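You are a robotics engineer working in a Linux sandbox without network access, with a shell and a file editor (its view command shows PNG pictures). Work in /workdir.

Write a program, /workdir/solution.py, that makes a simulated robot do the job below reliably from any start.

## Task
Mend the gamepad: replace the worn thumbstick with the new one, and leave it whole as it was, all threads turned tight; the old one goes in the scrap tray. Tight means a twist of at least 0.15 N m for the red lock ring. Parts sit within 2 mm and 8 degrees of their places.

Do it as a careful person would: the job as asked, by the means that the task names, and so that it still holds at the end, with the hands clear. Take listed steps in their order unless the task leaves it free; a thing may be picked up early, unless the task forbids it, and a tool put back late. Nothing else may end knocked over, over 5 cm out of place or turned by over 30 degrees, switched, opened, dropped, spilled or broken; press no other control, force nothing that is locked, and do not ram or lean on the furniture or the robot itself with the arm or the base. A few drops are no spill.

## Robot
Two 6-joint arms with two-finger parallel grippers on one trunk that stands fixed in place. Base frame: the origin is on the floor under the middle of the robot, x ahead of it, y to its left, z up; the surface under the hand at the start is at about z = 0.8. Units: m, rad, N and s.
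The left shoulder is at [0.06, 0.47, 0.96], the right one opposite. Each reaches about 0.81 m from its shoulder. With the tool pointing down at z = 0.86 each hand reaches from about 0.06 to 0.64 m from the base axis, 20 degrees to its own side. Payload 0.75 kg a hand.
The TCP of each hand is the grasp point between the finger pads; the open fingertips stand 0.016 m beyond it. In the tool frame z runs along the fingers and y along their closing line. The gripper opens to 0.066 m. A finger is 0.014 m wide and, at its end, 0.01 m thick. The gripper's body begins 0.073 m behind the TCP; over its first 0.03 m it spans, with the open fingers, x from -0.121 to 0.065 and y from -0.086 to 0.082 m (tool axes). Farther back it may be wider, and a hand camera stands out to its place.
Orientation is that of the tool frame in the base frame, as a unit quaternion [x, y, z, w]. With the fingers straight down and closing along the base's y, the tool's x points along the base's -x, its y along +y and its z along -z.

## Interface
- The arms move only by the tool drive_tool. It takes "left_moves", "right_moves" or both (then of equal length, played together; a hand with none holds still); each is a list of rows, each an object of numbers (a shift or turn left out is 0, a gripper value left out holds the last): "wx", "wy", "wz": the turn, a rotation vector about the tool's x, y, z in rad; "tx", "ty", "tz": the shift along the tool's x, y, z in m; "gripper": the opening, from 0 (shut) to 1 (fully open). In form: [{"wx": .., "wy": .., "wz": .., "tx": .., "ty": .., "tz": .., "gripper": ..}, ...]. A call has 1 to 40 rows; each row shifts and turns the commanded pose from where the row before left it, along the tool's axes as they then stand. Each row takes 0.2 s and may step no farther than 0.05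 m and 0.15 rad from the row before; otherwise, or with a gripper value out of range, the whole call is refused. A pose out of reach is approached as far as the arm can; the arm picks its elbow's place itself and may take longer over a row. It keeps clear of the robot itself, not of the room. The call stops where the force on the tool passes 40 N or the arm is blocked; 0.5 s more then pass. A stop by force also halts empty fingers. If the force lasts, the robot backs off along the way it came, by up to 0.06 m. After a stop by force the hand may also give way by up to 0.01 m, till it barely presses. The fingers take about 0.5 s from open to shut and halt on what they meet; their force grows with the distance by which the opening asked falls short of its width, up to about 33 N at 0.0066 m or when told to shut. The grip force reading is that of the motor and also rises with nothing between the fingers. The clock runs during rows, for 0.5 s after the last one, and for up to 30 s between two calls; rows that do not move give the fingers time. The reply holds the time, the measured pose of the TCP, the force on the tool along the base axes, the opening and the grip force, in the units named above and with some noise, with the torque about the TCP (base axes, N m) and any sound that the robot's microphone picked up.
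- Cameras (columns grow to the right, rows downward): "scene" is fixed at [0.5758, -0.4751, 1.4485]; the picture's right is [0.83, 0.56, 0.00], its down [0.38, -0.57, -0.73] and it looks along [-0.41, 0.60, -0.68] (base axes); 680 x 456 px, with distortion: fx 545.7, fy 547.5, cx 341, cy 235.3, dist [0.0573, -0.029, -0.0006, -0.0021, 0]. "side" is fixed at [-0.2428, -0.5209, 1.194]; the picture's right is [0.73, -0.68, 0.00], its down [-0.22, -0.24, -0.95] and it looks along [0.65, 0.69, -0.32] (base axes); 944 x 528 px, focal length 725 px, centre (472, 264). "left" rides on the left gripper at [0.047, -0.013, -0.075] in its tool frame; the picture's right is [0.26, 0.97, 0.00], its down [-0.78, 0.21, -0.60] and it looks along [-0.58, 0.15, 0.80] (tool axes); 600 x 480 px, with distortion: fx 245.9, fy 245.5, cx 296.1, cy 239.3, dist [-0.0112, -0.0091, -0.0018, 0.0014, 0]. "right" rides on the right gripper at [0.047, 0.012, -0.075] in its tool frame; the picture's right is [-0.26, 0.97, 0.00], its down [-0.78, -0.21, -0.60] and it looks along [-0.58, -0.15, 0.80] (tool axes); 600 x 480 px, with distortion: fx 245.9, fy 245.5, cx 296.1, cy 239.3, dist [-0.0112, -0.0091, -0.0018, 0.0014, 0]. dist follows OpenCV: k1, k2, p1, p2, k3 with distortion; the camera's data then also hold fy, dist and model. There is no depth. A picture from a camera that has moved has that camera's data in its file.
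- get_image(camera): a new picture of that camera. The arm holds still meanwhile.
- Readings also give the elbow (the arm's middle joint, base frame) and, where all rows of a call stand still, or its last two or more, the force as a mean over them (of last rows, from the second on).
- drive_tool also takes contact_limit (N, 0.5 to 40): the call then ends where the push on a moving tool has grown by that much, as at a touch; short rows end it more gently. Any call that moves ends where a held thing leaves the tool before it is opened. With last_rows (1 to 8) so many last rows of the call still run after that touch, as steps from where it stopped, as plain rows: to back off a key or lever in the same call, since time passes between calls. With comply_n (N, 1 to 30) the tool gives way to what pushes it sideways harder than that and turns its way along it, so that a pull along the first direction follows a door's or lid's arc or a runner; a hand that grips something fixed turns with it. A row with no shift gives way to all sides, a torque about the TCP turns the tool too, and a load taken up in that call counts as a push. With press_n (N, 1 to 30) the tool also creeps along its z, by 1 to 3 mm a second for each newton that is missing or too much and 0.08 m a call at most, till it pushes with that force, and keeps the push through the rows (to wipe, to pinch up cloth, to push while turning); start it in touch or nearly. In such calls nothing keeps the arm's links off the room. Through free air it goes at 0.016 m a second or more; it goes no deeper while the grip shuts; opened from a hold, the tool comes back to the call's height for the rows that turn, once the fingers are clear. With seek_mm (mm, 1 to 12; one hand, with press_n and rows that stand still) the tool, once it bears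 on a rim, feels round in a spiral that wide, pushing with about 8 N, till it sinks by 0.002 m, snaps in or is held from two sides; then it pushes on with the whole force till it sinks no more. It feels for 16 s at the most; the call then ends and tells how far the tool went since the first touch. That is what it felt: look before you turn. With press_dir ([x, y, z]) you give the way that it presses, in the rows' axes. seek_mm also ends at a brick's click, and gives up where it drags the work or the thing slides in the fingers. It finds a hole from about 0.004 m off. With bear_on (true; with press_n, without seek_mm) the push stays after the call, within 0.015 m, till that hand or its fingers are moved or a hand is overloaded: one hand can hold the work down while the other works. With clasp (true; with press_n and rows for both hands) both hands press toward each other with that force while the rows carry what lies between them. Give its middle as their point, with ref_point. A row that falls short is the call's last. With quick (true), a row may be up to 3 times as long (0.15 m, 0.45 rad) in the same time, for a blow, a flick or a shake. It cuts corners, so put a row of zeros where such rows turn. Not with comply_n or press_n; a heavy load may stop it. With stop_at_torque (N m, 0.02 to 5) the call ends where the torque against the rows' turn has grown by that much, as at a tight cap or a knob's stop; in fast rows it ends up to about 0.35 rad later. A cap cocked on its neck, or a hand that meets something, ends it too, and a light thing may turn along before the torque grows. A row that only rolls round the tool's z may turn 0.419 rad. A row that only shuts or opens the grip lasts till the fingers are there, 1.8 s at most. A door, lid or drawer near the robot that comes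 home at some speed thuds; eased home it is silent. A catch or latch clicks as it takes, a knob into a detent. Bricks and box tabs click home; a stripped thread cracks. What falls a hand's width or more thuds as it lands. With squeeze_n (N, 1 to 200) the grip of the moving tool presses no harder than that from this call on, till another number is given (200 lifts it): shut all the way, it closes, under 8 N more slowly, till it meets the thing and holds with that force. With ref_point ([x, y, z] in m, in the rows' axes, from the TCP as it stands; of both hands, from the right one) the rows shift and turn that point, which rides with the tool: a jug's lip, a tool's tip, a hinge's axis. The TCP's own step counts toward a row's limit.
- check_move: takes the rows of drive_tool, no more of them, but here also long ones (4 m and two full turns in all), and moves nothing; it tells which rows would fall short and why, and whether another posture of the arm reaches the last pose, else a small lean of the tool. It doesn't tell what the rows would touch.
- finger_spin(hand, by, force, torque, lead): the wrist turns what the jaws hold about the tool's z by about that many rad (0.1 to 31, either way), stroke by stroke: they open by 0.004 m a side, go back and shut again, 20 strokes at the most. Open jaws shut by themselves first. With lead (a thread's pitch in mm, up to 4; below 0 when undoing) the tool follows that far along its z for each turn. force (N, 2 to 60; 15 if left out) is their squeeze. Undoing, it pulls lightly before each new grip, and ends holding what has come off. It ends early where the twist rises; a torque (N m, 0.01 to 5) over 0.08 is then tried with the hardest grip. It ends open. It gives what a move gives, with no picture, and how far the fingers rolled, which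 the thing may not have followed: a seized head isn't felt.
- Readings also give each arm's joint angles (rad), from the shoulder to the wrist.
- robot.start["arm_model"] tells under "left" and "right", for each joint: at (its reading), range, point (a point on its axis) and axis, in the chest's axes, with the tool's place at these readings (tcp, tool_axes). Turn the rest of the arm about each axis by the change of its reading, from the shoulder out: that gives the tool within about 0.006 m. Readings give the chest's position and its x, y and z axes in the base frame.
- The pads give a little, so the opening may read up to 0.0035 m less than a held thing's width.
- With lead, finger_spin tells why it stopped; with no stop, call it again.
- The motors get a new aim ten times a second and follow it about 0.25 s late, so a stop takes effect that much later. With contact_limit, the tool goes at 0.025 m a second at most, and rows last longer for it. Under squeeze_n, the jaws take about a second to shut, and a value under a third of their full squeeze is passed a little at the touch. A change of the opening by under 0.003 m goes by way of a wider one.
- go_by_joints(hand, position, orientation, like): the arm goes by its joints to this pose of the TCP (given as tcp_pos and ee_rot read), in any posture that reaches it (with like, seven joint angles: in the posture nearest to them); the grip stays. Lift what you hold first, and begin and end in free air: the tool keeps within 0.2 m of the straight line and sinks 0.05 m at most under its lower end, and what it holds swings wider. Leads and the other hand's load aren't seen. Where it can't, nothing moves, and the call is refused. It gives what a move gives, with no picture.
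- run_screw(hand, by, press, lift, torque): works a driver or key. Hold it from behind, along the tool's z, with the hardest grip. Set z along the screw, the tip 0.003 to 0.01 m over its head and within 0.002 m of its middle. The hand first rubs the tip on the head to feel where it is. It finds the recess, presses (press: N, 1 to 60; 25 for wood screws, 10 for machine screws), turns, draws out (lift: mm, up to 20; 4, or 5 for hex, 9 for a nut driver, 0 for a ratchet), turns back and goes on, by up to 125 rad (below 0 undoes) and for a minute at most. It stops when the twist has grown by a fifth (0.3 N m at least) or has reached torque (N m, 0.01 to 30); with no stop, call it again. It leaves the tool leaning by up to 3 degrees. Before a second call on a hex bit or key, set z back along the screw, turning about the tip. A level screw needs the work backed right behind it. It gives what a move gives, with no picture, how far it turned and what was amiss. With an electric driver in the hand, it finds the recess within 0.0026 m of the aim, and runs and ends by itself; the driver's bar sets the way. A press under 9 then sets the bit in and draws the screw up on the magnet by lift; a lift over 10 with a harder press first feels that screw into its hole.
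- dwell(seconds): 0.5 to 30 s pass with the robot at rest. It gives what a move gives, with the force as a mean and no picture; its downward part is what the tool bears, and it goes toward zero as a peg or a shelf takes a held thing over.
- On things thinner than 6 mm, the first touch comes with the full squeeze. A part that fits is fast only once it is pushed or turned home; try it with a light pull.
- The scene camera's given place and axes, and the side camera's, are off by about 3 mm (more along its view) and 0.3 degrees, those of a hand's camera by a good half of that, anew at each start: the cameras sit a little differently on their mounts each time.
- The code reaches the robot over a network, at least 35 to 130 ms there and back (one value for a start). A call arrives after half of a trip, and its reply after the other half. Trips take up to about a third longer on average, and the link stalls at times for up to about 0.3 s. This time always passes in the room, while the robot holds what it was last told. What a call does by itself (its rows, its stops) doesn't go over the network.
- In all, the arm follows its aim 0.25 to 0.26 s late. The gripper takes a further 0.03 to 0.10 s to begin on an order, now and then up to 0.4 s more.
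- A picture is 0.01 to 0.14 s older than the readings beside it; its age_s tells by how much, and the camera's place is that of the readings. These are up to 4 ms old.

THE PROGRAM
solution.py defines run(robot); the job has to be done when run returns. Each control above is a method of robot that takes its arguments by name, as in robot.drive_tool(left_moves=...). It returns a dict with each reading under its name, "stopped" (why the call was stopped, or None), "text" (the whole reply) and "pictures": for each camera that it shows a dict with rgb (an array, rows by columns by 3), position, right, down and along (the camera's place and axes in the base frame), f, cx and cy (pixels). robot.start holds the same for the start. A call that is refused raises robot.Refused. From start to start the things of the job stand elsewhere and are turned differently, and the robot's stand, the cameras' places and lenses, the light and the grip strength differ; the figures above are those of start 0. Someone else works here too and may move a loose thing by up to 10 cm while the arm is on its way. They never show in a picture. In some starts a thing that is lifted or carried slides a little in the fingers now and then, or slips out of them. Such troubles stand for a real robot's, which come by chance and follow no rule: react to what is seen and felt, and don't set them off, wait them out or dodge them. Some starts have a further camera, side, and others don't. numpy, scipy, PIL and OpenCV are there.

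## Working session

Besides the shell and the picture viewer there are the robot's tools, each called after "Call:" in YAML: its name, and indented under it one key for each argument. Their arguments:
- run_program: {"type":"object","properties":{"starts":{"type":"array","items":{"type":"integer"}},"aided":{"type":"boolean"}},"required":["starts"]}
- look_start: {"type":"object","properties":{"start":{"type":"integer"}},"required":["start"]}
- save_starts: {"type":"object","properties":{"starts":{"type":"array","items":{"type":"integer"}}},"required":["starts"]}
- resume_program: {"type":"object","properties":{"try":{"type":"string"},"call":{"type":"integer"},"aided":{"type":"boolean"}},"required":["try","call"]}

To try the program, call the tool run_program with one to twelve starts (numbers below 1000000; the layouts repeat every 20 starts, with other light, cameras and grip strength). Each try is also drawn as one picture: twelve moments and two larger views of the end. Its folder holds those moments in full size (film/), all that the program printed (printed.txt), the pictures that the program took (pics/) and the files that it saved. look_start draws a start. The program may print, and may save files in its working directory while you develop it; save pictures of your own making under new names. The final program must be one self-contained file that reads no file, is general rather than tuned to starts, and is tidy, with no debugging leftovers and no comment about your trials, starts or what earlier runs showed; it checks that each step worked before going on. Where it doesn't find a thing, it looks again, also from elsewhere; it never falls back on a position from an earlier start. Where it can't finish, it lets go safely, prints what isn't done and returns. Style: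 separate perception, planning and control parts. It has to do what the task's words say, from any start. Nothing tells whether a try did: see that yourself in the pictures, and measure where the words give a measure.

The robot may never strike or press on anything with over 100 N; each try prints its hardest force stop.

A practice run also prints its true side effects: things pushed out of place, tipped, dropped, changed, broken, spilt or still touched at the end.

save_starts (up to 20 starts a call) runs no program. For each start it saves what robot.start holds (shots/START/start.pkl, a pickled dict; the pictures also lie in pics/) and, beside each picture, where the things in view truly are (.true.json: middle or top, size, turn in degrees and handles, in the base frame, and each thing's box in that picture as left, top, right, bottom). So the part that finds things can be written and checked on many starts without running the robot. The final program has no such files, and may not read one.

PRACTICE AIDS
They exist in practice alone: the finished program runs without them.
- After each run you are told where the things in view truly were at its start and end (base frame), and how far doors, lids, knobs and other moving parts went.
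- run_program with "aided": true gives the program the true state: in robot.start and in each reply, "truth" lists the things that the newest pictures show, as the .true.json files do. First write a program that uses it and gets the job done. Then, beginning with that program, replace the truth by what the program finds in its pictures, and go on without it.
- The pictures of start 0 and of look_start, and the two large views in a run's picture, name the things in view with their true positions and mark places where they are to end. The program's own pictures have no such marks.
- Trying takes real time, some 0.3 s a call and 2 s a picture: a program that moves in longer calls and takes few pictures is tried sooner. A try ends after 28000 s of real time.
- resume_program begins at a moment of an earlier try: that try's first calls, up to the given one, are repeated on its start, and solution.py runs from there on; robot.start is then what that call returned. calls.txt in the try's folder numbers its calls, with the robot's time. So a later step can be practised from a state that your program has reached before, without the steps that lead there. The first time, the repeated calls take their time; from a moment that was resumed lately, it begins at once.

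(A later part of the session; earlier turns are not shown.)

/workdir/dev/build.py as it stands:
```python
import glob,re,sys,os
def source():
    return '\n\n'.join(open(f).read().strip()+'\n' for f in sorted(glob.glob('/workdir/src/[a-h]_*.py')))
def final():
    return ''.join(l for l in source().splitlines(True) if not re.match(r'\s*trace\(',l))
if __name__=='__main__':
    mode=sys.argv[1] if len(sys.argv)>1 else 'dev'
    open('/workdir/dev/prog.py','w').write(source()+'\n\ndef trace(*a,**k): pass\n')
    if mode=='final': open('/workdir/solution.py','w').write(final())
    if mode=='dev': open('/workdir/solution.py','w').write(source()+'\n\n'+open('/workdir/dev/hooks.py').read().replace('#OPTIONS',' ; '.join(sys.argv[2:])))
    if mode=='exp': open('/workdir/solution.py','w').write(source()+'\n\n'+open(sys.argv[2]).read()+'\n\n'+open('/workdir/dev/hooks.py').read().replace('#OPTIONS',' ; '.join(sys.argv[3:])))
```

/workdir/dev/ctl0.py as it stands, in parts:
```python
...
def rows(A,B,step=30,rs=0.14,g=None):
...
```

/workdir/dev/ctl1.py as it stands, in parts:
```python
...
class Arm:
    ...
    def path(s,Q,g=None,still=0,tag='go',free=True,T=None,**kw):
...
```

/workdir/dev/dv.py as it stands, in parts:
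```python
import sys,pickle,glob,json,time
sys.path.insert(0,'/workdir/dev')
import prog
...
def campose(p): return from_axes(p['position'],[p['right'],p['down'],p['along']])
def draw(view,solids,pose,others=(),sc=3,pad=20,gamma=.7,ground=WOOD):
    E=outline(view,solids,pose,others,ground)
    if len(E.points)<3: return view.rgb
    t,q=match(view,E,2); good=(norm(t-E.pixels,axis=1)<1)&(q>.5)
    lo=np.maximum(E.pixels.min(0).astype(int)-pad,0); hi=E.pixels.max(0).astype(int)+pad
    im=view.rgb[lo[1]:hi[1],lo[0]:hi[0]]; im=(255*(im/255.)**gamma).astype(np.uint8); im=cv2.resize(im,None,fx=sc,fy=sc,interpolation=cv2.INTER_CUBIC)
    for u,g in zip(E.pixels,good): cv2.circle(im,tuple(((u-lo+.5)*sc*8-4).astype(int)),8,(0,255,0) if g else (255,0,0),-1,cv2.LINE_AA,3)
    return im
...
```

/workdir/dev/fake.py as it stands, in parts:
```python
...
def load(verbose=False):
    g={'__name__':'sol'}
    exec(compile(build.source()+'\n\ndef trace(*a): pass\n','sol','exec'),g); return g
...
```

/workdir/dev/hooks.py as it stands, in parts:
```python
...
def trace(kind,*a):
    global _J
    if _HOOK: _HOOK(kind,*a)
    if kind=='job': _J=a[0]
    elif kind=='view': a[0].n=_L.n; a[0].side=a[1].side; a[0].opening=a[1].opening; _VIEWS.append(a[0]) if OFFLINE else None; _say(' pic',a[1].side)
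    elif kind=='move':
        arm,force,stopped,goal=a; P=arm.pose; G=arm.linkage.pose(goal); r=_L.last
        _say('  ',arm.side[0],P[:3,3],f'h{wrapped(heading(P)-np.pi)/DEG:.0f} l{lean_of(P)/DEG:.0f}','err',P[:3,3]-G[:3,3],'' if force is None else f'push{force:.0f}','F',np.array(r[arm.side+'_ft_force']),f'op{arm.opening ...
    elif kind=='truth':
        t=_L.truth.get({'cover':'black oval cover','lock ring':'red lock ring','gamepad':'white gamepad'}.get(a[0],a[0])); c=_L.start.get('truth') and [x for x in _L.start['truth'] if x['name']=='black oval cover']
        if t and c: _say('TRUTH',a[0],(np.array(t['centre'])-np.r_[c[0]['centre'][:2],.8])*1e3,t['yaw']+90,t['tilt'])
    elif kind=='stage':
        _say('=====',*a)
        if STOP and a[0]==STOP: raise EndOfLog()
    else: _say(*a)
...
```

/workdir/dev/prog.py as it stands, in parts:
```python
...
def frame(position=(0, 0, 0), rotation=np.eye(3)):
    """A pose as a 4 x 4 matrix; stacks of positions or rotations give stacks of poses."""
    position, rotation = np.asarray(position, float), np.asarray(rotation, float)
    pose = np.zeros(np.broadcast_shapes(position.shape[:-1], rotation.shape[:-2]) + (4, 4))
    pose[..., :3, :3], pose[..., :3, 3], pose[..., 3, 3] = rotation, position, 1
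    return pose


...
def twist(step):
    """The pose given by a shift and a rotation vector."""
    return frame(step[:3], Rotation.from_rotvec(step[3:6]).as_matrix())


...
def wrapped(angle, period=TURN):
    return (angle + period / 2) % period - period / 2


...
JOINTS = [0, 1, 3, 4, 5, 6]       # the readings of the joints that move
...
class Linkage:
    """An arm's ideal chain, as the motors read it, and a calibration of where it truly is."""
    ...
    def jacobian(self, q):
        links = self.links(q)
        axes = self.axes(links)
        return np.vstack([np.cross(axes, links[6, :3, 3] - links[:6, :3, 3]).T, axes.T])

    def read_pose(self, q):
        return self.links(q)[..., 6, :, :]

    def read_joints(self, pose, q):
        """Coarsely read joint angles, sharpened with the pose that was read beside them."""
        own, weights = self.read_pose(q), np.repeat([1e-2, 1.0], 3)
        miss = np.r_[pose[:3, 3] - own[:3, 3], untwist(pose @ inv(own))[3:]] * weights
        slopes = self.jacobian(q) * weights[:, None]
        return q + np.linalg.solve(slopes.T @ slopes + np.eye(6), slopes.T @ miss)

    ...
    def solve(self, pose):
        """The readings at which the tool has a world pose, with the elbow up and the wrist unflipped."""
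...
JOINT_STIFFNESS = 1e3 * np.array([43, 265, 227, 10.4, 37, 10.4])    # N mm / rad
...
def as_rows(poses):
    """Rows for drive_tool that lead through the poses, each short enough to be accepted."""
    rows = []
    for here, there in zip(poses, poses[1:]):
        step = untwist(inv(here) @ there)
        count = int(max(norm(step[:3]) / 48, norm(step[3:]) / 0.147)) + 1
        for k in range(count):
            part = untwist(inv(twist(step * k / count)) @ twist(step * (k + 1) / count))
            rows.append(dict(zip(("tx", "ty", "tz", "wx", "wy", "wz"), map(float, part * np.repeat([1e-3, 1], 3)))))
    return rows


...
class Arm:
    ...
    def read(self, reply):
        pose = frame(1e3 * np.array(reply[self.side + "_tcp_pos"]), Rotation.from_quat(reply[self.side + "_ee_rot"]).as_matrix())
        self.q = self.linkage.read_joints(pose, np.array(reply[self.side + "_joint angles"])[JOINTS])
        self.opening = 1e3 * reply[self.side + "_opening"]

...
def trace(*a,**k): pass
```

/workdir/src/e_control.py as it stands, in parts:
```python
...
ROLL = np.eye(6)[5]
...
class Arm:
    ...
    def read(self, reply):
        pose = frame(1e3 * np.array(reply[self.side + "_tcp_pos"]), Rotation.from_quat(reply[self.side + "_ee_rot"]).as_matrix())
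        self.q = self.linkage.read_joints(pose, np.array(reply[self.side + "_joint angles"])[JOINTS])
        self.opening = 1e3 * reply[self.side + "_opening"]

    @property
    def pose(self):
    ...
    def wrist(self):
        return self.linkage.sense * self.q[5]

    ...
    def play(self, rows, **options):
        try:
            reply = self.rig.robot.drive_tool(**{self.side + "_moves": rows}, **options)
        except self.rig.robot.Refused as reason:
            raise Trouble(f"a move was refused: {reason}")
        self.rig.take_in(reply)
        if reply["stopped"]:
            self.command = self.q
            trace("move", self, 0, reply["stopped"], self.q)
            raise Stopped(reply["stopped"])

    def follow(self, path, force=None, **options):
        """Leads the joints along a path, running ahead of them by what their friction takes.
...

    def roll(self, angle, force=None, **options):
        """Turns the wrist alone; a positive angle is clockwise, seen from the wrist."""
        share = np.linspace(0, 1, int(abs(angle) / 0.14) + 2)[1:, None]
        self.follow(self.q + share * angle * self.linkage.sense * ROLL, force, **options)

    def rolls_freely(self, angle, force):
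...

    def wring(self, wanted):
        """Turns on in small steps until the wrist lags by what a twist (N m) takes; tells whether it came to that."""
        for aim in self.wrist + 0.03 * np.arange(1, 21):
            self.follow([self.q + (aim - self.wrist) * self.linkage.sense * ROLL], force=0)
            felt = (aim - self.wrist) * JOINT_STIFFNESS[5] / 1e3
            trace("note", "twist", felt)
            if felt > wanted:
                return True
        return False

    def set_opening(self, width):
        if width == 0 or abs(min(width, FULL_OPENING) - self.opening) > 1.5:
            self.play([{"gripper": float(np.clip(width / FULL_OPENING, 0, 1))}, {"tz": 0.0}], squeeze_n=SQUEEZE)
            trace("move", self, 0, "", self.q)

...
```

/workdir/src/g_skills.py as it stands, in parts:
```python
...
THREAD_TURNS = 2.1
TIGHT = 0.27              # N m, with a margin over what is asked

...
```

```bash
cd /workdir && sed -i 's/,gamma=.7,ground=WOOD)/,gamma=.7)/; s/outline(view,solids,pose,others,ground)/outline(view,solids,pose,others)/' dev/dv.py && cat > dev/t_sync.py <<'E'
import sys; sys.path.insert(0,'/workdir/dev')
from dv import *
from scipy.spatial.transform import Rotation
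# bookkeeping of the commanded pose straight from the logged rows
for s in (0,3,17,14):
    L=pickle.load(open(f'/workdir/runs/035_start{s}/log.pkl','rb')); st=L[0][2]
    side='left'; lk=Linkage(st,side)
    def rd(r,q0=None):
        pose=frame(1e3*np.array(r[side+'_tcp_pos']),Rotation.from_quat(r[side+'_ee_rot']).as_matrix())
        return lk.read_joints(pose,np.array(r[side+'_joint angles'])[JOINTS])
    q=rd(st); C=lk.read_pose(q); rows=[]; nstop=0
    for n,(nm,kw,r) in enumerate(L):
        if nm!='drive_tool' or side+'_moves' not in kw: continue
        for w in kw[side+'_moves']: C=C@twist(np.array([w.get(k,0) for k in ('tx','ty','tz','wx','wy','wz')])*np.repeat([1e3,1],3))
        q=rd(r)
        if r['stopped']: C=lk.read_pose(q); nstop+=1
        c=lk.solve(C); d=wrapped(c-q)
        tau=-lk.jacobian(q).T@np.r_[r[side+'_ft_force'],1e3*np.array(r[side+'_torque'])]
        rows.append(np.r_[n,nstop,d*1e3,tau/JOINT_STIFFNESS*1e3])
    R=np.array(rows); print('start',s)
    for ph in (0,1):
        A=R[(R[:,1]>0)==ph]
        print(' after stop' if ph else ' before    ','mean',(A[:,2:8]-A[:,8:]).mean(0),'sd',(A[:,2:8]-A[:,8:]).std(0),'sd d',A[:,2:8].std(0))
    A=R[R[:,1]==0]; print(' slope',np.array([np.polyfit(A[:,2+j],A[:,8+j],1)[0] for j in range(6)]))
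E
python dev/t_sync.py
```

```text
start 0
 before     mean [ 3.54 -2.22  1.44  4.71 -7.81 -0.29] sd [ 6.75  6.96  5.44 21.78 19.05  4.49] sd d [ 2.64 10.36  4.63  4.42  4.21  4.78]
 after stop mean [  0.88  -0.11  -7.32  -7.26  -3.75 -20.87] sd [ 7.    6.15  9.56 14.08 24.42  5.11] sd d [2.91 8.85 7.33 2.58 4.11 6.18]
 slope [0.63 0.48 0.83 4.41 2.6  0.48]
start 3
 before     mean [-1.75 -4.62 -4.02  1.43 -3.7  -0.92] sd [ 6.64  6.35  5.39 14.78 19.26  4.07] sd d [2.05 9.28 3.95 2.94 3.56 3.49]
 after stop mean [  2.08   1.61  -1.35  -3.19  11.18 -21.06] sd [ 6.38  6.18  7.47  9.28 21.45  5.95] sd d [3.61 7.73 3.27 2.06 3.2  6.57]
 slope [0.58 0.43 0.68 1.94 2.35 0.48]
start 17
 before     mean [ 0.18 -3.94  4.43  4.84  0.26 -1.21] sd [ 6.61  7.82  8.07 19.82 25.3   4.  ] sd d [ 2.4  11.03  5.54  4.03  4.26  4.12]
 after stop mean [ 1.   -0.8  -5.96  1.77 -8.37 -7.76] sd [ 6.29  8.48  9.26 10.99 31.71  3.07] sd d [ 1.69 12.61  7.02  3.42  4.44  5.61]
 slope [0.25 0.42 0.45 3.9  2.6  0.28]
start 14
 before     mean [ 0.59 -6.06  4.29  1.92  0.44 -4.81] sd [ 5.78  5.76  5.32 12.82 14.1   5.13] sd d [2.63 8.03 4.73 4.15 3.78 4.46]
 after stop mean [  0.41  -2.79  -5.32  -1.96  -9.14 -12.9 ] sd [ 5.12  6.01  4.9   9.74 15.35  5.02] sd d [2.25 6.67 4.29 2.2  3.07 5.2 ]
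 slope [0.51 0.4  0.39 0.48 1.73 0.22]
```

```bash
cd /workdir && python - <<'E'
import re
p='src/e_control.py'; s=open(p).read()
s=s.replace('''        self.opening = 1e3 * reply[self.side + "_opening"]
''','''        self.opening = 1e3 * reply[self.side + "_opening"]
        self.torque = -pose[:3, Z] @ reply[self.side + "_torque"]     # of the wrist's motor, in N m
''')
s=s.replace('''            self.command = self.q
            trace("move", self, 0, reply["stopped"], self.q)''','''            self.command = self.rolled(1e3 * self.torque / JOINT_STIFFNESS[5])
            trace("move", self, 0, reply["stopped"], self.q)''')
s=s.replace('''    def roll(self, angle, force=None, **options):
        """Turns the wrist alone; a positive angle is clockwise, seen from the wrist."""
        share = np.linspace(0, 1, int(abs(angle) / 0.14) + 2)[1:, None]
        self.follow(self.q + share * angle * self.linkage.sense * ROLL, force, **options)
''','''    def rolled(self, angle):
        """The joints with the wrist turned on; a positive angle is clockwise, seen from the wrist."""
        return self.q + angle * self.linkage.sense * ROLL

    def roll(self, angle, force=None, **options):
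        self.follow(self.rolled(np.linspace(0, angle, int(abs(angle) / 0.14) + 2)[1:, None]), force, **options)
''')
a=s.index('    def wring('); b=s.index('    def set_opening')
s=s[:a]+'''    def wring(self, wanted):
        """Turns on in small steps until the torque is over the wanted one twice running; tells whether it came to that."""
        for aim in self.wrist + 0.018 * np.arange(1, 31):
            before = self.torque
            self.follow([self.rolled(aim - self.wrist)], force=-2)
            trace("note", "twist", self.torque, (aim - self.wrist) * JOINT_STIFFNESS[5] / 1e3)
            if min(before, self.torque) > wanted:
                return True
        return False

'''+s[b:]
open(p,'w').write(s)
p='src/g_skills.py'; s=open(p).read()
s=s.replace('TIGHT = 0.27 ','TIGHT = 0.25 ')
open(p,'w').write(s)
E
grep -n ' pic ' runs/035_start14/trace.txt | awk '{print NR, $0}' | awk '$2 ~ /:(29[0-9]|3[0-6][0-9])$/ || $2 ~ /:(2[0-9][0-9])$/' | head -40; ls runs/035_start14/pics | head -8
```

```text
36 316:208  pic left
37 323:212  pic left
38 333:217  pic right
39 351:234  pic left
40 354:236  pic left
41 375:254  pic left
42 385:261  pic left
43 393:266  pic left
44 396:268  pic left
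45 406:276  pic left
46 419:285  pic left
47 430:292  pic right
48 438:296  pic left
49 443:300  pic left
50 458:313  pic left
51 461:315  pic left
52 471:323  pic left
53 478:327  pic left
54 487:333  pic left
55 498:341  pic left
56 503:343  pic left
57 517:353  pic left
58 525:357  pic left
59 533:361  pic left
000_left.json
000_left.png
000_right.json
000_right.png
000_scene.json
000_scene.png
000_side.json
000_side.png
```

```bash
cd /workdir && ls runs/035_start14/pics | grep png | sed -n '43,58p' | tr '\n' ' '; python - <<'E'
import cv2,numpy as np,glob
fs=sorted(glob.glob('runs/035_start14/pics/*.png'))[4:]
ims=[]
for k in (40,41,42,50,51,52):
    im=cv2.imread(fs[k-1])[150:400,150:450]; im=(255*(im/255.)**0.6).astype(np.uint8); ims.append(cv2.resize(im,None,fx=1.6,fy=1.6,interpolation=cv2.INTER_CUBIC))
cv2.imwrite('pics/stk.png',np.vstack([np.hstack(ims[:3]),np.hstack(ims[3:])]))
E
```

```text
267_left.png 269_left.png 288_left.png 295_left.png 301_left.png 303_left.png 311_left.png 321_left.png 328_right.png 333_left.png 337_left.png 350_left.png 352_left.png 361_left.png 365_left.png 371_left.png 
```

View /workdir/pics/stk.png

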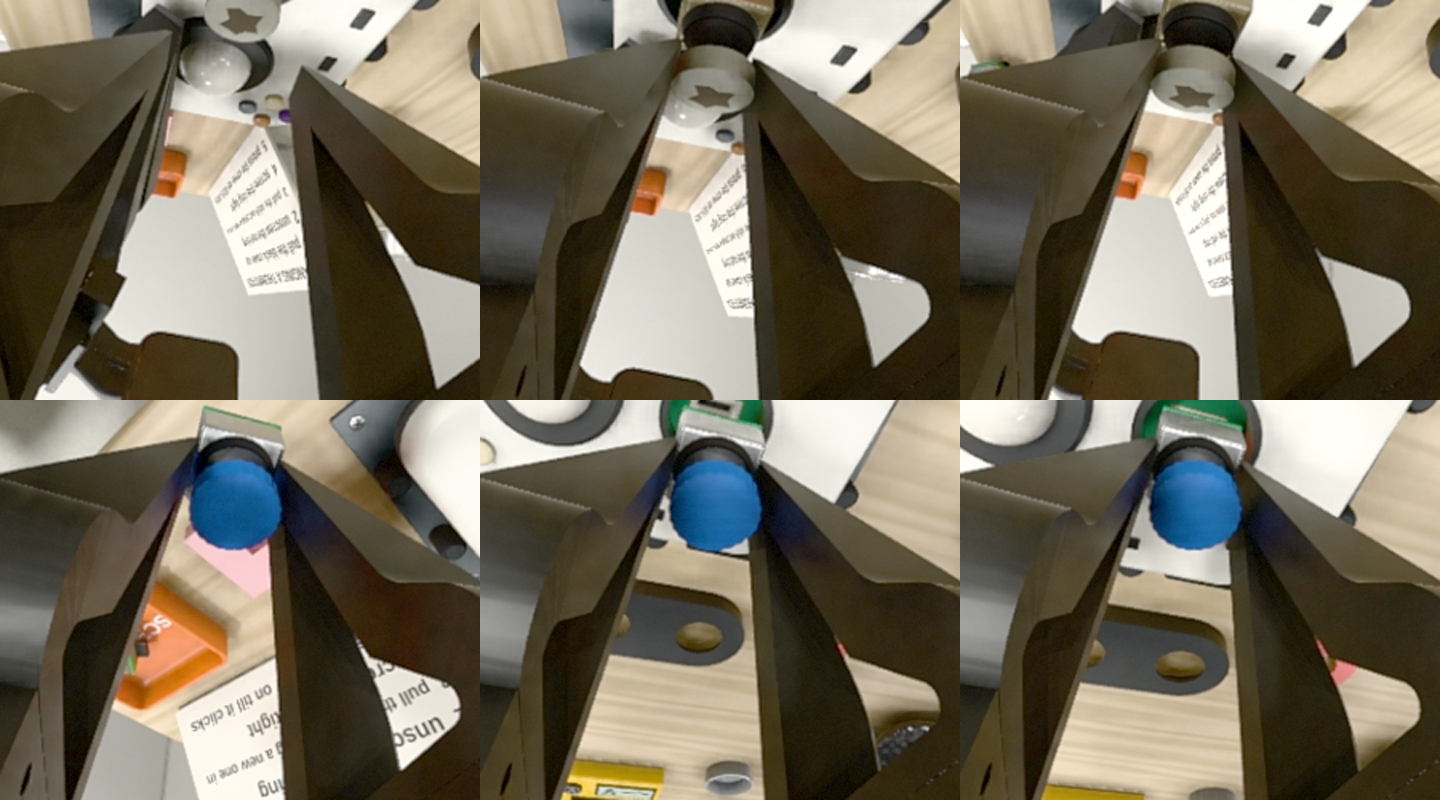

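```bash
cd /workdir && python dev/build.py dev && python -c "import ast;ast.parse(open('solution.py').read())"
```

```text
(no output)
```

Call:
run_program:
  starts: [102,116,119,108,101,104,111,112]
  aided: true

```text
start 102: the program ran to its end; ended at 603 s after 347 calls; force stops 0; side effects: none; picture: runs/036_start102/film.png
truly, at the start (base frame, m): new thumbstick middle [0.326, -0.065, 0.81], turned 124.0 degrees; red lock ring middle [0.313, 0.121, 0.835], turned -90.0 degrees; black oval cover middle [0.313, 0.095, 0.837], turned -90.0 degrees; worn thumbstick middle [0.313, 0.121, 0.836], turned -90.0 degrees; pad scrap top [0.282, -0.153, 0.804], turned -90.0 degrees; repair card middle [0.396, -0.115, 0.85], turned -92.0 degrees; scrap tray middle [0.282, -0.153, 0.811], turned -90.0 degrees; spare part block middle [0.275, -0.057, 0.806], turned -90.0 degrees; white gamepad middle [0.317, 0.095, 0.826], turned -90.0 degrees; white trackball middle [0.346, 0.311, 0.818], turned -64.0 degrees; blue parts tray middle [0.346, 0.311, 0.808], turned -64.0 degrees; kitchen scale tare button middle [0.514, 0.335, 0.819], slid to -0.0 (shut 0.0, open 0.002); steel parts dish middle [0.55, -0.13, 0.821], turned -90.0 degrees; grey resin ball cup middle [0.62, 0.22, 0.806], turned -90.0 degrees; cell tester key middle [0.638, 0.092, 0.818], slid to -0.0 (shut 0.0, open 0.002)
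truly, at the end (base frame, m): new thumbstick middle [0.326, -0.065, 0.81], turned 124.0 degrees; red lock ring middle [0.284, 0.244, 0.804], turned -142.0 degrees; black oval cover middle [0.441, 0.123, 0.806], turned -90.0 degrees; worn thumbstick middle [0.27, -0.138, 0.814], turned 116.0 degrees; pad scrap top [0.282, -0.153, 0.804], turned -90.0 degrees; white trackball middle [0.346, 0.311, 0.818], turned -64.0 degrees; blue parts tray middle [0.346, 0.311, 0.808], turned -64.0 degrees; scrap tray middle [0.282, -0.153, 0.811], turned -90.0 degrees; kitchen scale tare button middle [0.514, 0.335, 0.819], slid to -0.0 (shut 0.0, open 0.002); white gamepad middle [0.316, 0.096, 0.826], turned -89.0 degrees; repair card middle [0.396, -0.115, 0.85], turned -92.0 degrees; spare part block middle [0.275, -0.057, 0.806], turned -90.0 degrees; kitchen scale middle [0.6, 0.39, 0.809], turned -90.0 degrees; gamepad back shell middle [0.525, 0.637, 0.821], turned -90.0 degrees; left rear paddle middle [0.525, 0.677, 0.83], slid to -0.0 (shut 0.0, open 0.001)
truly, parts that move: kitchen scale tare button slides from 0 (shut) to 2 (open) mm: -0 at the start, -0 to -0 on the way, -0 at the end; cell tester key slides from 0 (shut) to 2 (open) mm: -0 at the start, -0 to -0 on the way, -0 at the end; sprung contact slides from 0 (shut) to 5 (open) mm: -0 at the start, -0 to -0 on the way, -0 at the end; left rear paddle slides from 0 (shut) to 1 (open) mm: -0 at the start, -0 to -0 on the way, -0 at the end
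plug in new stick: no hand can take the new thumbstick to its place
plug in new stick: no hand can take the new thumbstick to its place
plug in new stick: no hand can take the new thumbstick to its place
plug in new stick: no hand can take the new thumbstick to its place
plug in new stick: no hand can take the new thumbstick to its place
plug in new stick: no hand can take the new thumbstick to its place
plug in new stick: no hand can take the new thumbstick to its place
Not done: plug in new stick, screw ring tight, press cover on.
calls 347 pics 47 real 1089 cpu 175 sim 602.9

start 116: the program ran to its end; ended at 1186 s after 841 calls; force stops 0; side effects: none; picture: runs/036_start116/film.png
truly, at the start (base frame, m): new thumbstick middle [0.361, -0.042, 0.81], turned -23.0 degrees; red lock ring middle [0.413, 0.171, 0.835], turned -90.0 degrees; black oval cover middle [0.413, 0.145, 0.837], turned -90.0 degrees; worn thumbstick middle [0.413, 0.171, 0.836], turned -90.0 degrees; pad scrap top [0.382, -0.105, 0.804], turned -89.0 degrees; spare part block middle [0.391, -0.003, 0.806], turned -111.0 degrees; scrap tray middle [0.382, -0.105, 0.811], turned -89.0 degrees; repair card middle [0.499, -0.065, 0.85], turned -89.0 degrees; white gamepad middle [0.417, 0.145, 0.826], turned -90.0 degrees; white trackball middle [0.541, 0.245, 0.818], turned -119.0 degrees; blue parts tray middle [0.541, 0.245, 0.808], turned -119.0 degrees; steel parts dish middle [0.65, -0.08, 0.821], turned -90.0 degrees
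truly, at the end (base frame, m): new thumbstick middle [0.413, 0.172, 0.836], turned 90.0 degrees; red lock ring middle [0.413, 0.172, 0.835], turned 139.0 degrees; black oval cover middle [0.412, 0.146, 0.837], turned -91.0 degrees; worn thumbstick middle [0.369, -0.102, 0.814], turned 151.0 degrees; pad scrap top [0.381, -0.109, 0.804], turned -89.0 degrees; white gamepad middle [0.416, 0.145, 0.826], turned -91.0 degrees; white trackball middle [0.541, 0.245, 0.818], turned -119.0 degrees; scrap tray middle [0.381, -0.109, 0.811], turned -89.0 degrees; blue parts tray middle [0.541, 0.245, 0.808], turned -119.0 degrees; kitchen scale tare button middle [0.614, 0.385, 0.819], slid to -0.0 (shut 0.0, open 0.002)
truly, parts that move: kitchen scale tare button slides from 0 (shut) to 2 (open) mm: -0 at the start, -0 to -0 on the way, -0 at the end; cell tester key slides from 0 (shut) to 2 (open) mm: -0 at the start, -0 to -0 on the way, -0 at the end; sprung contact slides from 0 (shut) to 5 (open) mm: -0 at the start, -0 to -0 on the way, -0 at the end; top drawer slides from 0 (shut) to 315 (open) mm: 0 at the start, 0 to 0 on the way, 0 at the end
plug in new stick: the new thumbstick is not seen where it was
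The gamepad is mended.
calls 841 pics 130 real 2084 cpu 238 sim 1186.1

start 119: the program ran to its end; ended at 968 s after 466 calls; force stops 0; side effects: none; picture: runs/036_start119/film.png
truly, at the start (base frame, m): new thumbstick middle [0.271, -0.006, 0.816], turned -167.0 degrees; red lock ring middle [0.313, 0.121, 0.835], turned -90.0 degrees; black oval cover middle [0.313, 0.095, 0.837], turned -90.0 degrees; worn thumbstick middle [0.313, 0.121, 0.836], turned -90.0 degrees; pad scrap top [0.282, -0.153, 0.804], turned -90.0 degrees; repair card middle [0.404, -0.127, 0.85], turned -93.0 degrees; white gamepad middle [0.317, 0.095, 0.826], turned -90.0 degrees; spare part block middle [0.261, -0.048, 0.806], turned -95.0 degrees; scrap tray middle [0.282, -0.153, 0.811], turned -90.0 degrees; white trackball middle [0.444, 0.209, 0.818], turned -96.0 degrees; blue parts tray middle [0.444, 0.209, 0.808], turned -96.0 degrees; steel parts dish middle [0.55, -0.13, 0.821], turned -90.0 degrees; kitchen scale tare button middle [0.514, 0.335, 0.819], slid to -0.0 (shut 0.0, open 0.002); white battery cell middle [0.629, 0.0, 0.807], turned -90.0 degrees; grey resin ball cup middle [0.62, 0.22, 0.806], turned -90.0 degrees; purple battery cell middle [0.659, 0.0, 0.807], turned -90.0 degrees
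truly, at the end (base frame, m): new thumbstick middle [0.268, -0.005, 0.815], turned -167.0 degrees; red lock ring middle [0.32, 0.242, 0.804], turned 171.0 degrees; black oval cover middle [0.44, 0.098, 0.806], turned -90.0 degrees; worn thumbstick middle [0.269, -0.147, 0.814], turned 122.0 degrees; pad scrap top [0.282, -0.153, 0.804], turned -90.0 degrees; scrap tray middle [0.282, -0.153, 0.811], turned -90.0 degrees; white trackball middle [0.444, 0.209, 0.818], turned -96.0 degrees; kitchen scale tare button middle [0.514, 0.335, 0.819], slid to -0.0 (shut 0.0, open 0.002); blue parts tray middle [0.444, 0.209, 0.808], turned -96.0 degrees; repair card middle [0.404, -0.127, 0.85], turned -93.0 degrees; white gamepad middle [0.316, 0.096, 0.826], turned -90.0 degrees; spare part block middle [0.261, -0.05, 0.806], turned -96.0 degrees; kitchen scale middle [0.6, 0.39, 0.809], turned -90.0 degrees; gamepad back shell middle [0.525, 0.637, 0.821], turned -90.0 degrees
truly, parts that move: kitchen scale tare button slides from 0 (shut) to 2 (open) mm: -0 at the start, -0 to -0 on the way, -0 at the end; cell tester key slides from 0 (shut) to 2 (open) mm: -0 at the start, -0 to -0 on the way, -0 at the end; sprung contact slides from 0 (shut) to 5 (open) mm: -0 at the start, -0 to -0 on the way, -0 at the end
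plug in new stick: the new thumbstick is not seen where it was
plug in new stick: the new thumbstick was not found
plug in new stick: the new thumbstick was not found
plug in new stick: the new thumbstick was not found
plug in new stick: the new thumbstick was not found
plug in new stick: the new thumbstick was not found
plug in new stick: the new thumbstick was not found
Not done: plug in new stick, screw ring tight, press cover on.
calls 466 pics 113 real 1587 cpu 302 sim 968.3

start 108: the program ran to its end; ended at 932 s after 627 calls; force stops 0; side effects: none; picture: runs/036_start108/film.png
truly, at the start (base frame, m): new thumbstick middle [0.255, -0.1, 0.825], turned -80.0 degrees; red lock ring middle [0.313, 0.071, 0.835], turned -90.0 degrees; black oval cover middle [0.313, 0.045, 0.837], turned -90.0 degrees; worn thumbstick middle [0.313, 0.071, 0.836], turned -90.0 degrees; pad scrap top [0.282, -0.203, 0.804], turned -90.0 degrees; repair card middle [0.404, -0.16, 0.85], turned -90.0 degrees; white trackball middle [0.361, 0.188, 0.818], turned -103.0 degrees; white gamepad middle [0.317, 0.045, 0.826], turned -90.0 degrees; blue parts tray middle [0.361, 0.188, 0.808], turned -103.0 degrees; spare part block middle [0.255, -0.1, 0.806], turned -80.0 degrees; scrap tray middle [0.282, -0.203, 0.811], turned -90.0 degrees; steel parts dish middle [0.55, -0.18, 0.821], turned -90.0 degrees; kitchen scale tare button middle [0.514, 0.285, 0.819], slid to -0.0 (shut 0.0, open 0.002); grey resin ball cup middle [0.62, 0.17, 0.806], turned -90.0 degrees; white battery cell middle [0.629, -0.05, 0.807], turned -90.0 degrees; cell tester key middle [0.638, 0.042, 0.818], slid to -0.0 (shut 0.0, open 0.002)
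truly, at the end (base frame, m): new thumbstick middle [0.313, 0.072, 0.836], turned -92.0 degrees; red lock ring middle [0.313, 0.072, 0.835], turned 92.0 degrees; black oval cover middle [0.313, 0.046, 0.837], turned -90.0 degrees; worn thumbstick middle [0.273, -0.187, 0.814], turned 125.0 degrees; pad scrap top [0.282, -0.202, 0.804], turned -90.0 degrees; scrap tray middle [0.282, -0.202, 0.811], turned -90.0 degrees; white trackball middle [0.361, 0.188, 0.818], turned -103.0 degrees; blue parts tray middle [0.361, 0.188, 0.808], turned -103.0 degrees; repair card middle [0.404, -0.16, 0.85], turned -90.0 degrees; kitchen scale tare button middle [0.514, 0.285, 0.819], slid to -0.0 (shut 0.0, open 0.002); spare part block middle [0.255, -0.101, 0.806], turned -80.0 degrees; gamepad back shell middle [0.525, 0.587, 0.821], turned -90.0 degrees; white gamepad middle [0.317, 0.046, 0.826], turned -90.0 degrees; left rear paddle middle [0.525, 0.627, 0.83], slid to -0.0 (shut 0.0, open 0.001); kitchen scale middle [0.6, 0.34, 0.809], turned -90.0 degrees
truly, parts that move: kitchen scale tare button slides from 0 (shut) to 2 (open) mm: -0 at the start, -0 to -0 on the way, -0 at the end; cell tester key slides from 0 (shut) to 2 (open) mm: -0 at the start, -0 to -0 on the way, -0 at the end; left rear paddle slides from 0 (shut) to 1 (open) mm: -0 at the start, -0 to -0 on the way, -0 at the end; sprung contact slides from 0 (shut) to 5 (open) mm: -0 at the start, -0 to -0 on the way, -0 at the end
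The gamepad is mended.
calls 627 pics 91 real 1551 cpu 134 sim 931.9

start 101: the program ran to its end; ended at 842 s after 572 calls; force stops 0; side effects: none; picture: runs/036_start101/film.png
truly, at the start (base frame, m): new thumbstick middle [0.22, -0.003, 0.82], turned -125.0 degrees; red lock ring middle [0.313, 0.121, 0.835], turned -90.0 degrees; black oval cover middle [0.313, 0.095, 0.837], turned -90.0 degrees; worn thumbstick middle [0.313, 0.121, 0.836], turned -90.0 degrees; pad scrap top [0.282, -0.153, 0.804], turned -90.0 degrees; repair card middle [0.404, -0.109, 0.85], turned -84.0 degrees; scrap tray middle [0.282, -0.153, 0.811], turned -90.0 degrees; spare part block middle [0.275, -0.057, 0.806], turned -90.0 degrees; white trackball middle [0.333, 0.306, 0.818], turned -95.0 degrees; blue parts tray middle [0.333, 0.306, 0.808], turned -95.0 degrees; white gamepad middle [0.317, 0.095, 0.826], turned -90.0 degrees; steel parts dish middle [0.55, -0.13, 0.821], turned -90.0 degrees; kitchen scale tare button middle [0.514, 0.335, 0.819], slid to -0.0 (shut 0.0, open 0.002); white battery cell middle [0.629, 0.0, 0.807], turned -90.0 degrees; grey resin ball cup middle [0.62, 0.22, 0.806], turned -90.0 degrees; kitchen scale middle [0.6, 0.39, 0.809], turned -90.0 degrees
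truly, at the end (base frame, m): new thumbstick middle [0.313, 0.122, 0.836], turned -92.0 degrees; red lock ring middle [0.313, 0.121, 0.835], turned -178.0 degrees; black oval cover middle [0.312, 0.095, 0.837], turned -92.0 degrees; worn thumbstick middle [0.27, -0.145, 0.814], turned 139.0 degrees; pad scrap top [0.282, -0.152, 0.804], turned -90.0 degrees; white trackball middle [0.333, 0.306, 0.818], turned -95.0 degrees; blue parts tray middle [0.333, 0.306, 0.808], turned -95.0 degrees; scrap tray middle [0.282, -0.152, 0.811], turned -90.0 degrees; kitchen scale tare button middle [0.514, 0.335, 0.819], slid to -0.0 (shut 0.0, open 0.002); repair card middle [0.404, -0.109, 0.85], turned -84.0 degrees; white gamepad middle [0.316, 0.095, 0.826], turned -92.0 degrees; spare part block middle [0.275, -0.057, 0.806], turned -90.0 degrees; kitchen scale middle [0.6, 0.39, 0.809], turned -90.0 degrees; gamepad back shell middle [0.525, 0.637, 0.821], turned -90.0 degrees
truly, parts that move: kitchen scale tare button slides from 0 (shut) to 2 (open) mm: -0 at the start, -0 to -0 on the way, -0 at the end; cell tester key slides from 0 (shut) to 2 (open) mm: -0 at the start, -0 to -0 on the way, -0 at the end; sprung contact slides from 0 (shut) to 5 (open) mm: -0 at the start, -0 to -0 on the way, -0 at the end; top drawer slides from 0 (shut) to 315 (open) mm: 0 at the start, 0 to 0 on the way, 0 at the end; second drawer slides from 0 (shut) to 315 (open) mm: 0 at the start, 0 to 0 on the way, 0 at the end
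The gamepad is mended.
calls 572 pics 87 real 1469 cpu 120 sim 842.0

start 104: the program ran to its end; ended at 972 s after 722 calls; force stops 0; side effects: none; picture: runs/036_start104/film.png
truly, at the start (base frame, m): new thumbstick middle [0.342, -0.071, 0.82], turned -45.0 degrees; red lock ring middle [0.413, 0.071, 0.835], turned -90.0 degrees; black oval cover middle [0.413, 0.045, 0.837], turned -90.0 degrees; worn thumbstick middle [0.413, 0.071, 0.836], turned -90.0 degrees; pad scrap top [0.382, -0.203, 0.804], turned -90.0 degrees; scrap tray middle [0.382, -0.203, 0.811], turned -90.0 degrees; spare part block middle [0.375, -0.107, 0.806], turned -90.0 degrees; white gamepad middle [0.417, 0.045, 0.826], turned -90.0 degrees; repair card middle [0.504, -0.16, 0.85], turned -90.0 degrees; white trackball middle [0.497, 0.199, 0.818], turned -89.0 degrees; blue parts tray middle [0.497, 0.199, 0.808], turned -89.0 degrees; kitchen scale tare button middle [0.614, 0.285, 0.819], slid to -0.0 (shut 0.0, open 0.002); steel parts dish middle [0.65, -0.18, 0.821], turned -90.0 degrees
truly, at the end (base frame, m): new thumbstick middle [0.413, 0.072, 0.836], turned -93.0 degrees; red lock ring middle [0.413, 0.072, 0.835], turned 123.0 degrees; black oval cover middle [0.413, 0.046, 0.837], turned -91.0 degrees; worn thumbstick middle [0.382, -0.203, 0.824], turned -89.0 degrees; pad scrap top [0.382, -0.203, 0.804], turned -90.0 degrees; scrap tray middle [0.382, -0.203, 0.811], turned -90.0 degrees; white trackball middle [0.497, 0.199, 0.818], turned -89.0 degrees; spare part block middle [0.375, -0.107, 0.806], turned -90.0 degrees; blue parts tray middle [0.497, 0.199, 0.808], turned -89.0 degrees; repair card middle [0.504,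 -0.16, 0.85], turned -90.0 degrees
truly, parts that move: kitchen scale tare button slides from 0 (shut) to 2 (open) mm: -0 at the start, -0 to -0 on the way, -0 at the end; cell tester key slides from 0 (shut) to 2 (open) mm: -0 at the start, -0 to -0 on the way, -0 at the end; sprung contact slides from 0 (shut) to 5 (open) mm: -0 at the start, -0 to -0 on the way, -0 at the end; top drawer slides from 0 (shut) to 315 (open) mm: 0 at the start, 0 to 0 on the way, 0 at the end; second drawer slides from 0 (shut) to 315 (open) mm: 0 at the start, 0 to 0 on the way, 0 at the end
The gamepad is mended.
calls 722 pics 97 real 1594 cpu 128 sim 971.9

start 111: the program ran to its end; ended at 828 s after 587 calls; force stops 0; side effects: none; picture: runs/036_start111/film.png
truly, at the start (base frame, m): new thumbstick middle [0.549, 0.056, 0.82], turned -82.0 degrees; red lock ring middle [0.413, 0.121, 0.835], turned -90.0 degrees; black oval cover middle [0.413, 0.095, 0.837], turned -90.0 degrees; worn thumbstick middle [0.413, 0.121, 0.836], turned -90.0 degrees; pad scrap top [0.382, -0.153, 0.804], turned -90.0 degrees; white trackball middle [0.517, 0.281, 0.818], turned -56.0 degrees; blue parts tray middle [0.517, 0.281, 0.808], turned -56.0 degrees; white gamepad middle [0.417, 0.095, 0.826], turned -90.0 degrees; spare part block middle [0.375, -0.057, 0.806], turned -90.0 degrees; scrap tray middle [0.382, -0.153, 0.811], turned -90.0 degrees; kitchen scale tare button middle [0.614, 0.335, 0.819], slid to -0.0 (shut 0.0, open 0.002); repair card middle [0.501, -0.117, 0.85], turned -84.0 degrees; kitchen scale middle [0.7, 0.39, 0.809], turned -90.0 degrees; grey resin ball cup middle [0.72, 0.22, 0.806], turned -90.0 degrees; cell tester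 key middle [0.738, 0.092, 0.818], slid to -0.0 (shut 0.0, open 0.002); sprung contact middle [0.769, 0.145, 0.824], slid to -0.0 (shut 0.0, open 0.005)
truly, at the end (base frame, m): new thumbstick middle [0.414, 0.121, 0.836], turned -95.0 degrees; red lock ring middle [0.414, 0.121, 0.835], turned 102.0 degrees; black oval cover middle [0.412, 0.095, 0.837], turned -93.0 degrees; worn thumbstick middle [0.372, -0.139, 0.814], turned 122.0 degrees; pad scrap top [0.382, -0.153, 0.804], turned -90.0 degrees; scrap tray middle [0.382, -0.153, 0.811], turned -90.0 degrees; white trackball middle [0.517, 0.281, 0.818], turned -56.0 degrees; blue parts tray middle [0.517, 0.281, 0.808], turned -56.0 degrees; white gamepad middle [0.416, 0.094, 0.826], turned -93.0 degrees; repair card middle [0.501, -0.117, 0.85], turned -84.0 degrees; spare part block middle [0.375, -0.057, 0.806], turned -90.0 degrees; kitchen scale tare button middle [0.614, 0.335, 0.819], slid to -0.0 (shut 0.0, open 0.002)
truly, parts that move: kitchen scale tare button slides from 0 (shut) to 2 (open) mm: -0 at the start, -0 to -0 on the way, -0 at the end; cell tester key slides from 0 (shut) to 2 (open) mm: -0 at the start, -0 to -0 on the way, -0 at the end; sprung contact slides from 0 (shut) to 5 (open) mm: -0 at the start, -0 to -0 on the way, -0 at the end
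The gamepad is mended.
calls 587 pics 88 real 1437 cpu 130 sim 827.6

start 112: the program ran to its end; ended at 867 s after 628 calls; force stops 0; side effects: none; picture: runs/036_start112/film.png
truly, at the start (base frame, m): new thumbstick middle [0.215, -0.159, 0.82], turned 134.0 degrees; red lock ring middle [0.313, 0.071, 0.835], turned -90.0 degrees; black oval cover middle [0.313, 0.045, 0.837], turned -90.0 degrees; worn thumbstick middle [0.313, 0.071, 0.836], turned -90.0 degrees; pad scrap top [0.282, -0.203, 0.804], turned -90.0 degrees; white gamepad middle [0.317, 0.045, 0.826], turned -90.0 degrees; repair card middle [0.411, -0.175, 0.85], turned -90.0 degrees; white trackball middle [0.401, 0.234, 0.818], turned -105.0 degrees; scrap tray middle [0.282, -0.203, 0.811], turned -90.0 degrees; blue parts tray middle [0.401, 0.234, 0.808], turned -105.0 degrees; spare part block middle [0.275, -0.107, 0.806], turned -90.0 degrees; steel parts dish middle [0.55, -0.18, 0.821], turned -90.0 degrees; kitchen scale tare button middle [0.514, 0.285, 0.819], slid to -0.0 (shut 0.0, open 0.002); grey resin ball cup middle [0.62, 0.17, 0.806], turned -90.0 degrees; cell tester key middle [0.638, 0.042, 0.818], slid to -0.0 (shut 0.0, open 0.002); sprung contact middle [0.669, 0.095, 0.824], slid to -0.0 (shut 0.0, open 0.005)
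truly, at the end (base frame, m): new thumbstick middle [0.314, 0.071, 0.836], turned -95.0 degrees; red lock ring middle [0.314, 0.071, 0.835], turned -153.0 degrees; black oval cover middle [0.313, 0.045, 0.837], turned -92.0 degrees; worn thumbstick middle [0.282, -0.19, 0.814], turned 93.0 degrees; pad scrap top [0.282, -0.202, 0.804], turned -90.0 degrees; scrap tray middle [0.282, -0.202, 0.811], turned -90.0 degrees; white trackball middle [0.401, 0.234, 0.818], turned -105.0 degrees; blue parts tray middle [0.401, 0.234, 0.808], turned -105.0 degrees; repair card middle [0.411, -0.175, 0.85], turned -90.0 degrees; spare part block middle [0.275, -0.107, 0.806], turned -90.0 degrees; gamepad back shell middle [0.525, 0.587, 0.821], turned -90.0 degrees; white gamepad middle [0.317, 0.045, 0.826], turned -92.0 degrees; kitchen scale middle [0.6, 0.34, 0.809], turned -90.0 degrees; steel parts dish middle [0.55, -0.18, 0.821], turned -90.0 degrees
truly, parts that move: kitchen scale tare button slides from 0 (shut) to 2 (open) mm: -0 at the start, -0 to -0 on the way, -0 at the end; cell tester key slides from 0 (shut) to 2 (open) mm: -0 at the start, -0 to -0 on the way, -0 at the end; sprung contact slides from 0 (shut) to 5 (open) mm: -0 at the start, -0 to -0 on the way, -0 at the end; left rear paddle slides from 0 (shut) to 1 (open) mm: -0 at the start, -0 to -0 on the way, -0 at the end
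The gamepad is mended.
calls 628 pics 94 real 1525 cpu 130 sim 867.4
```

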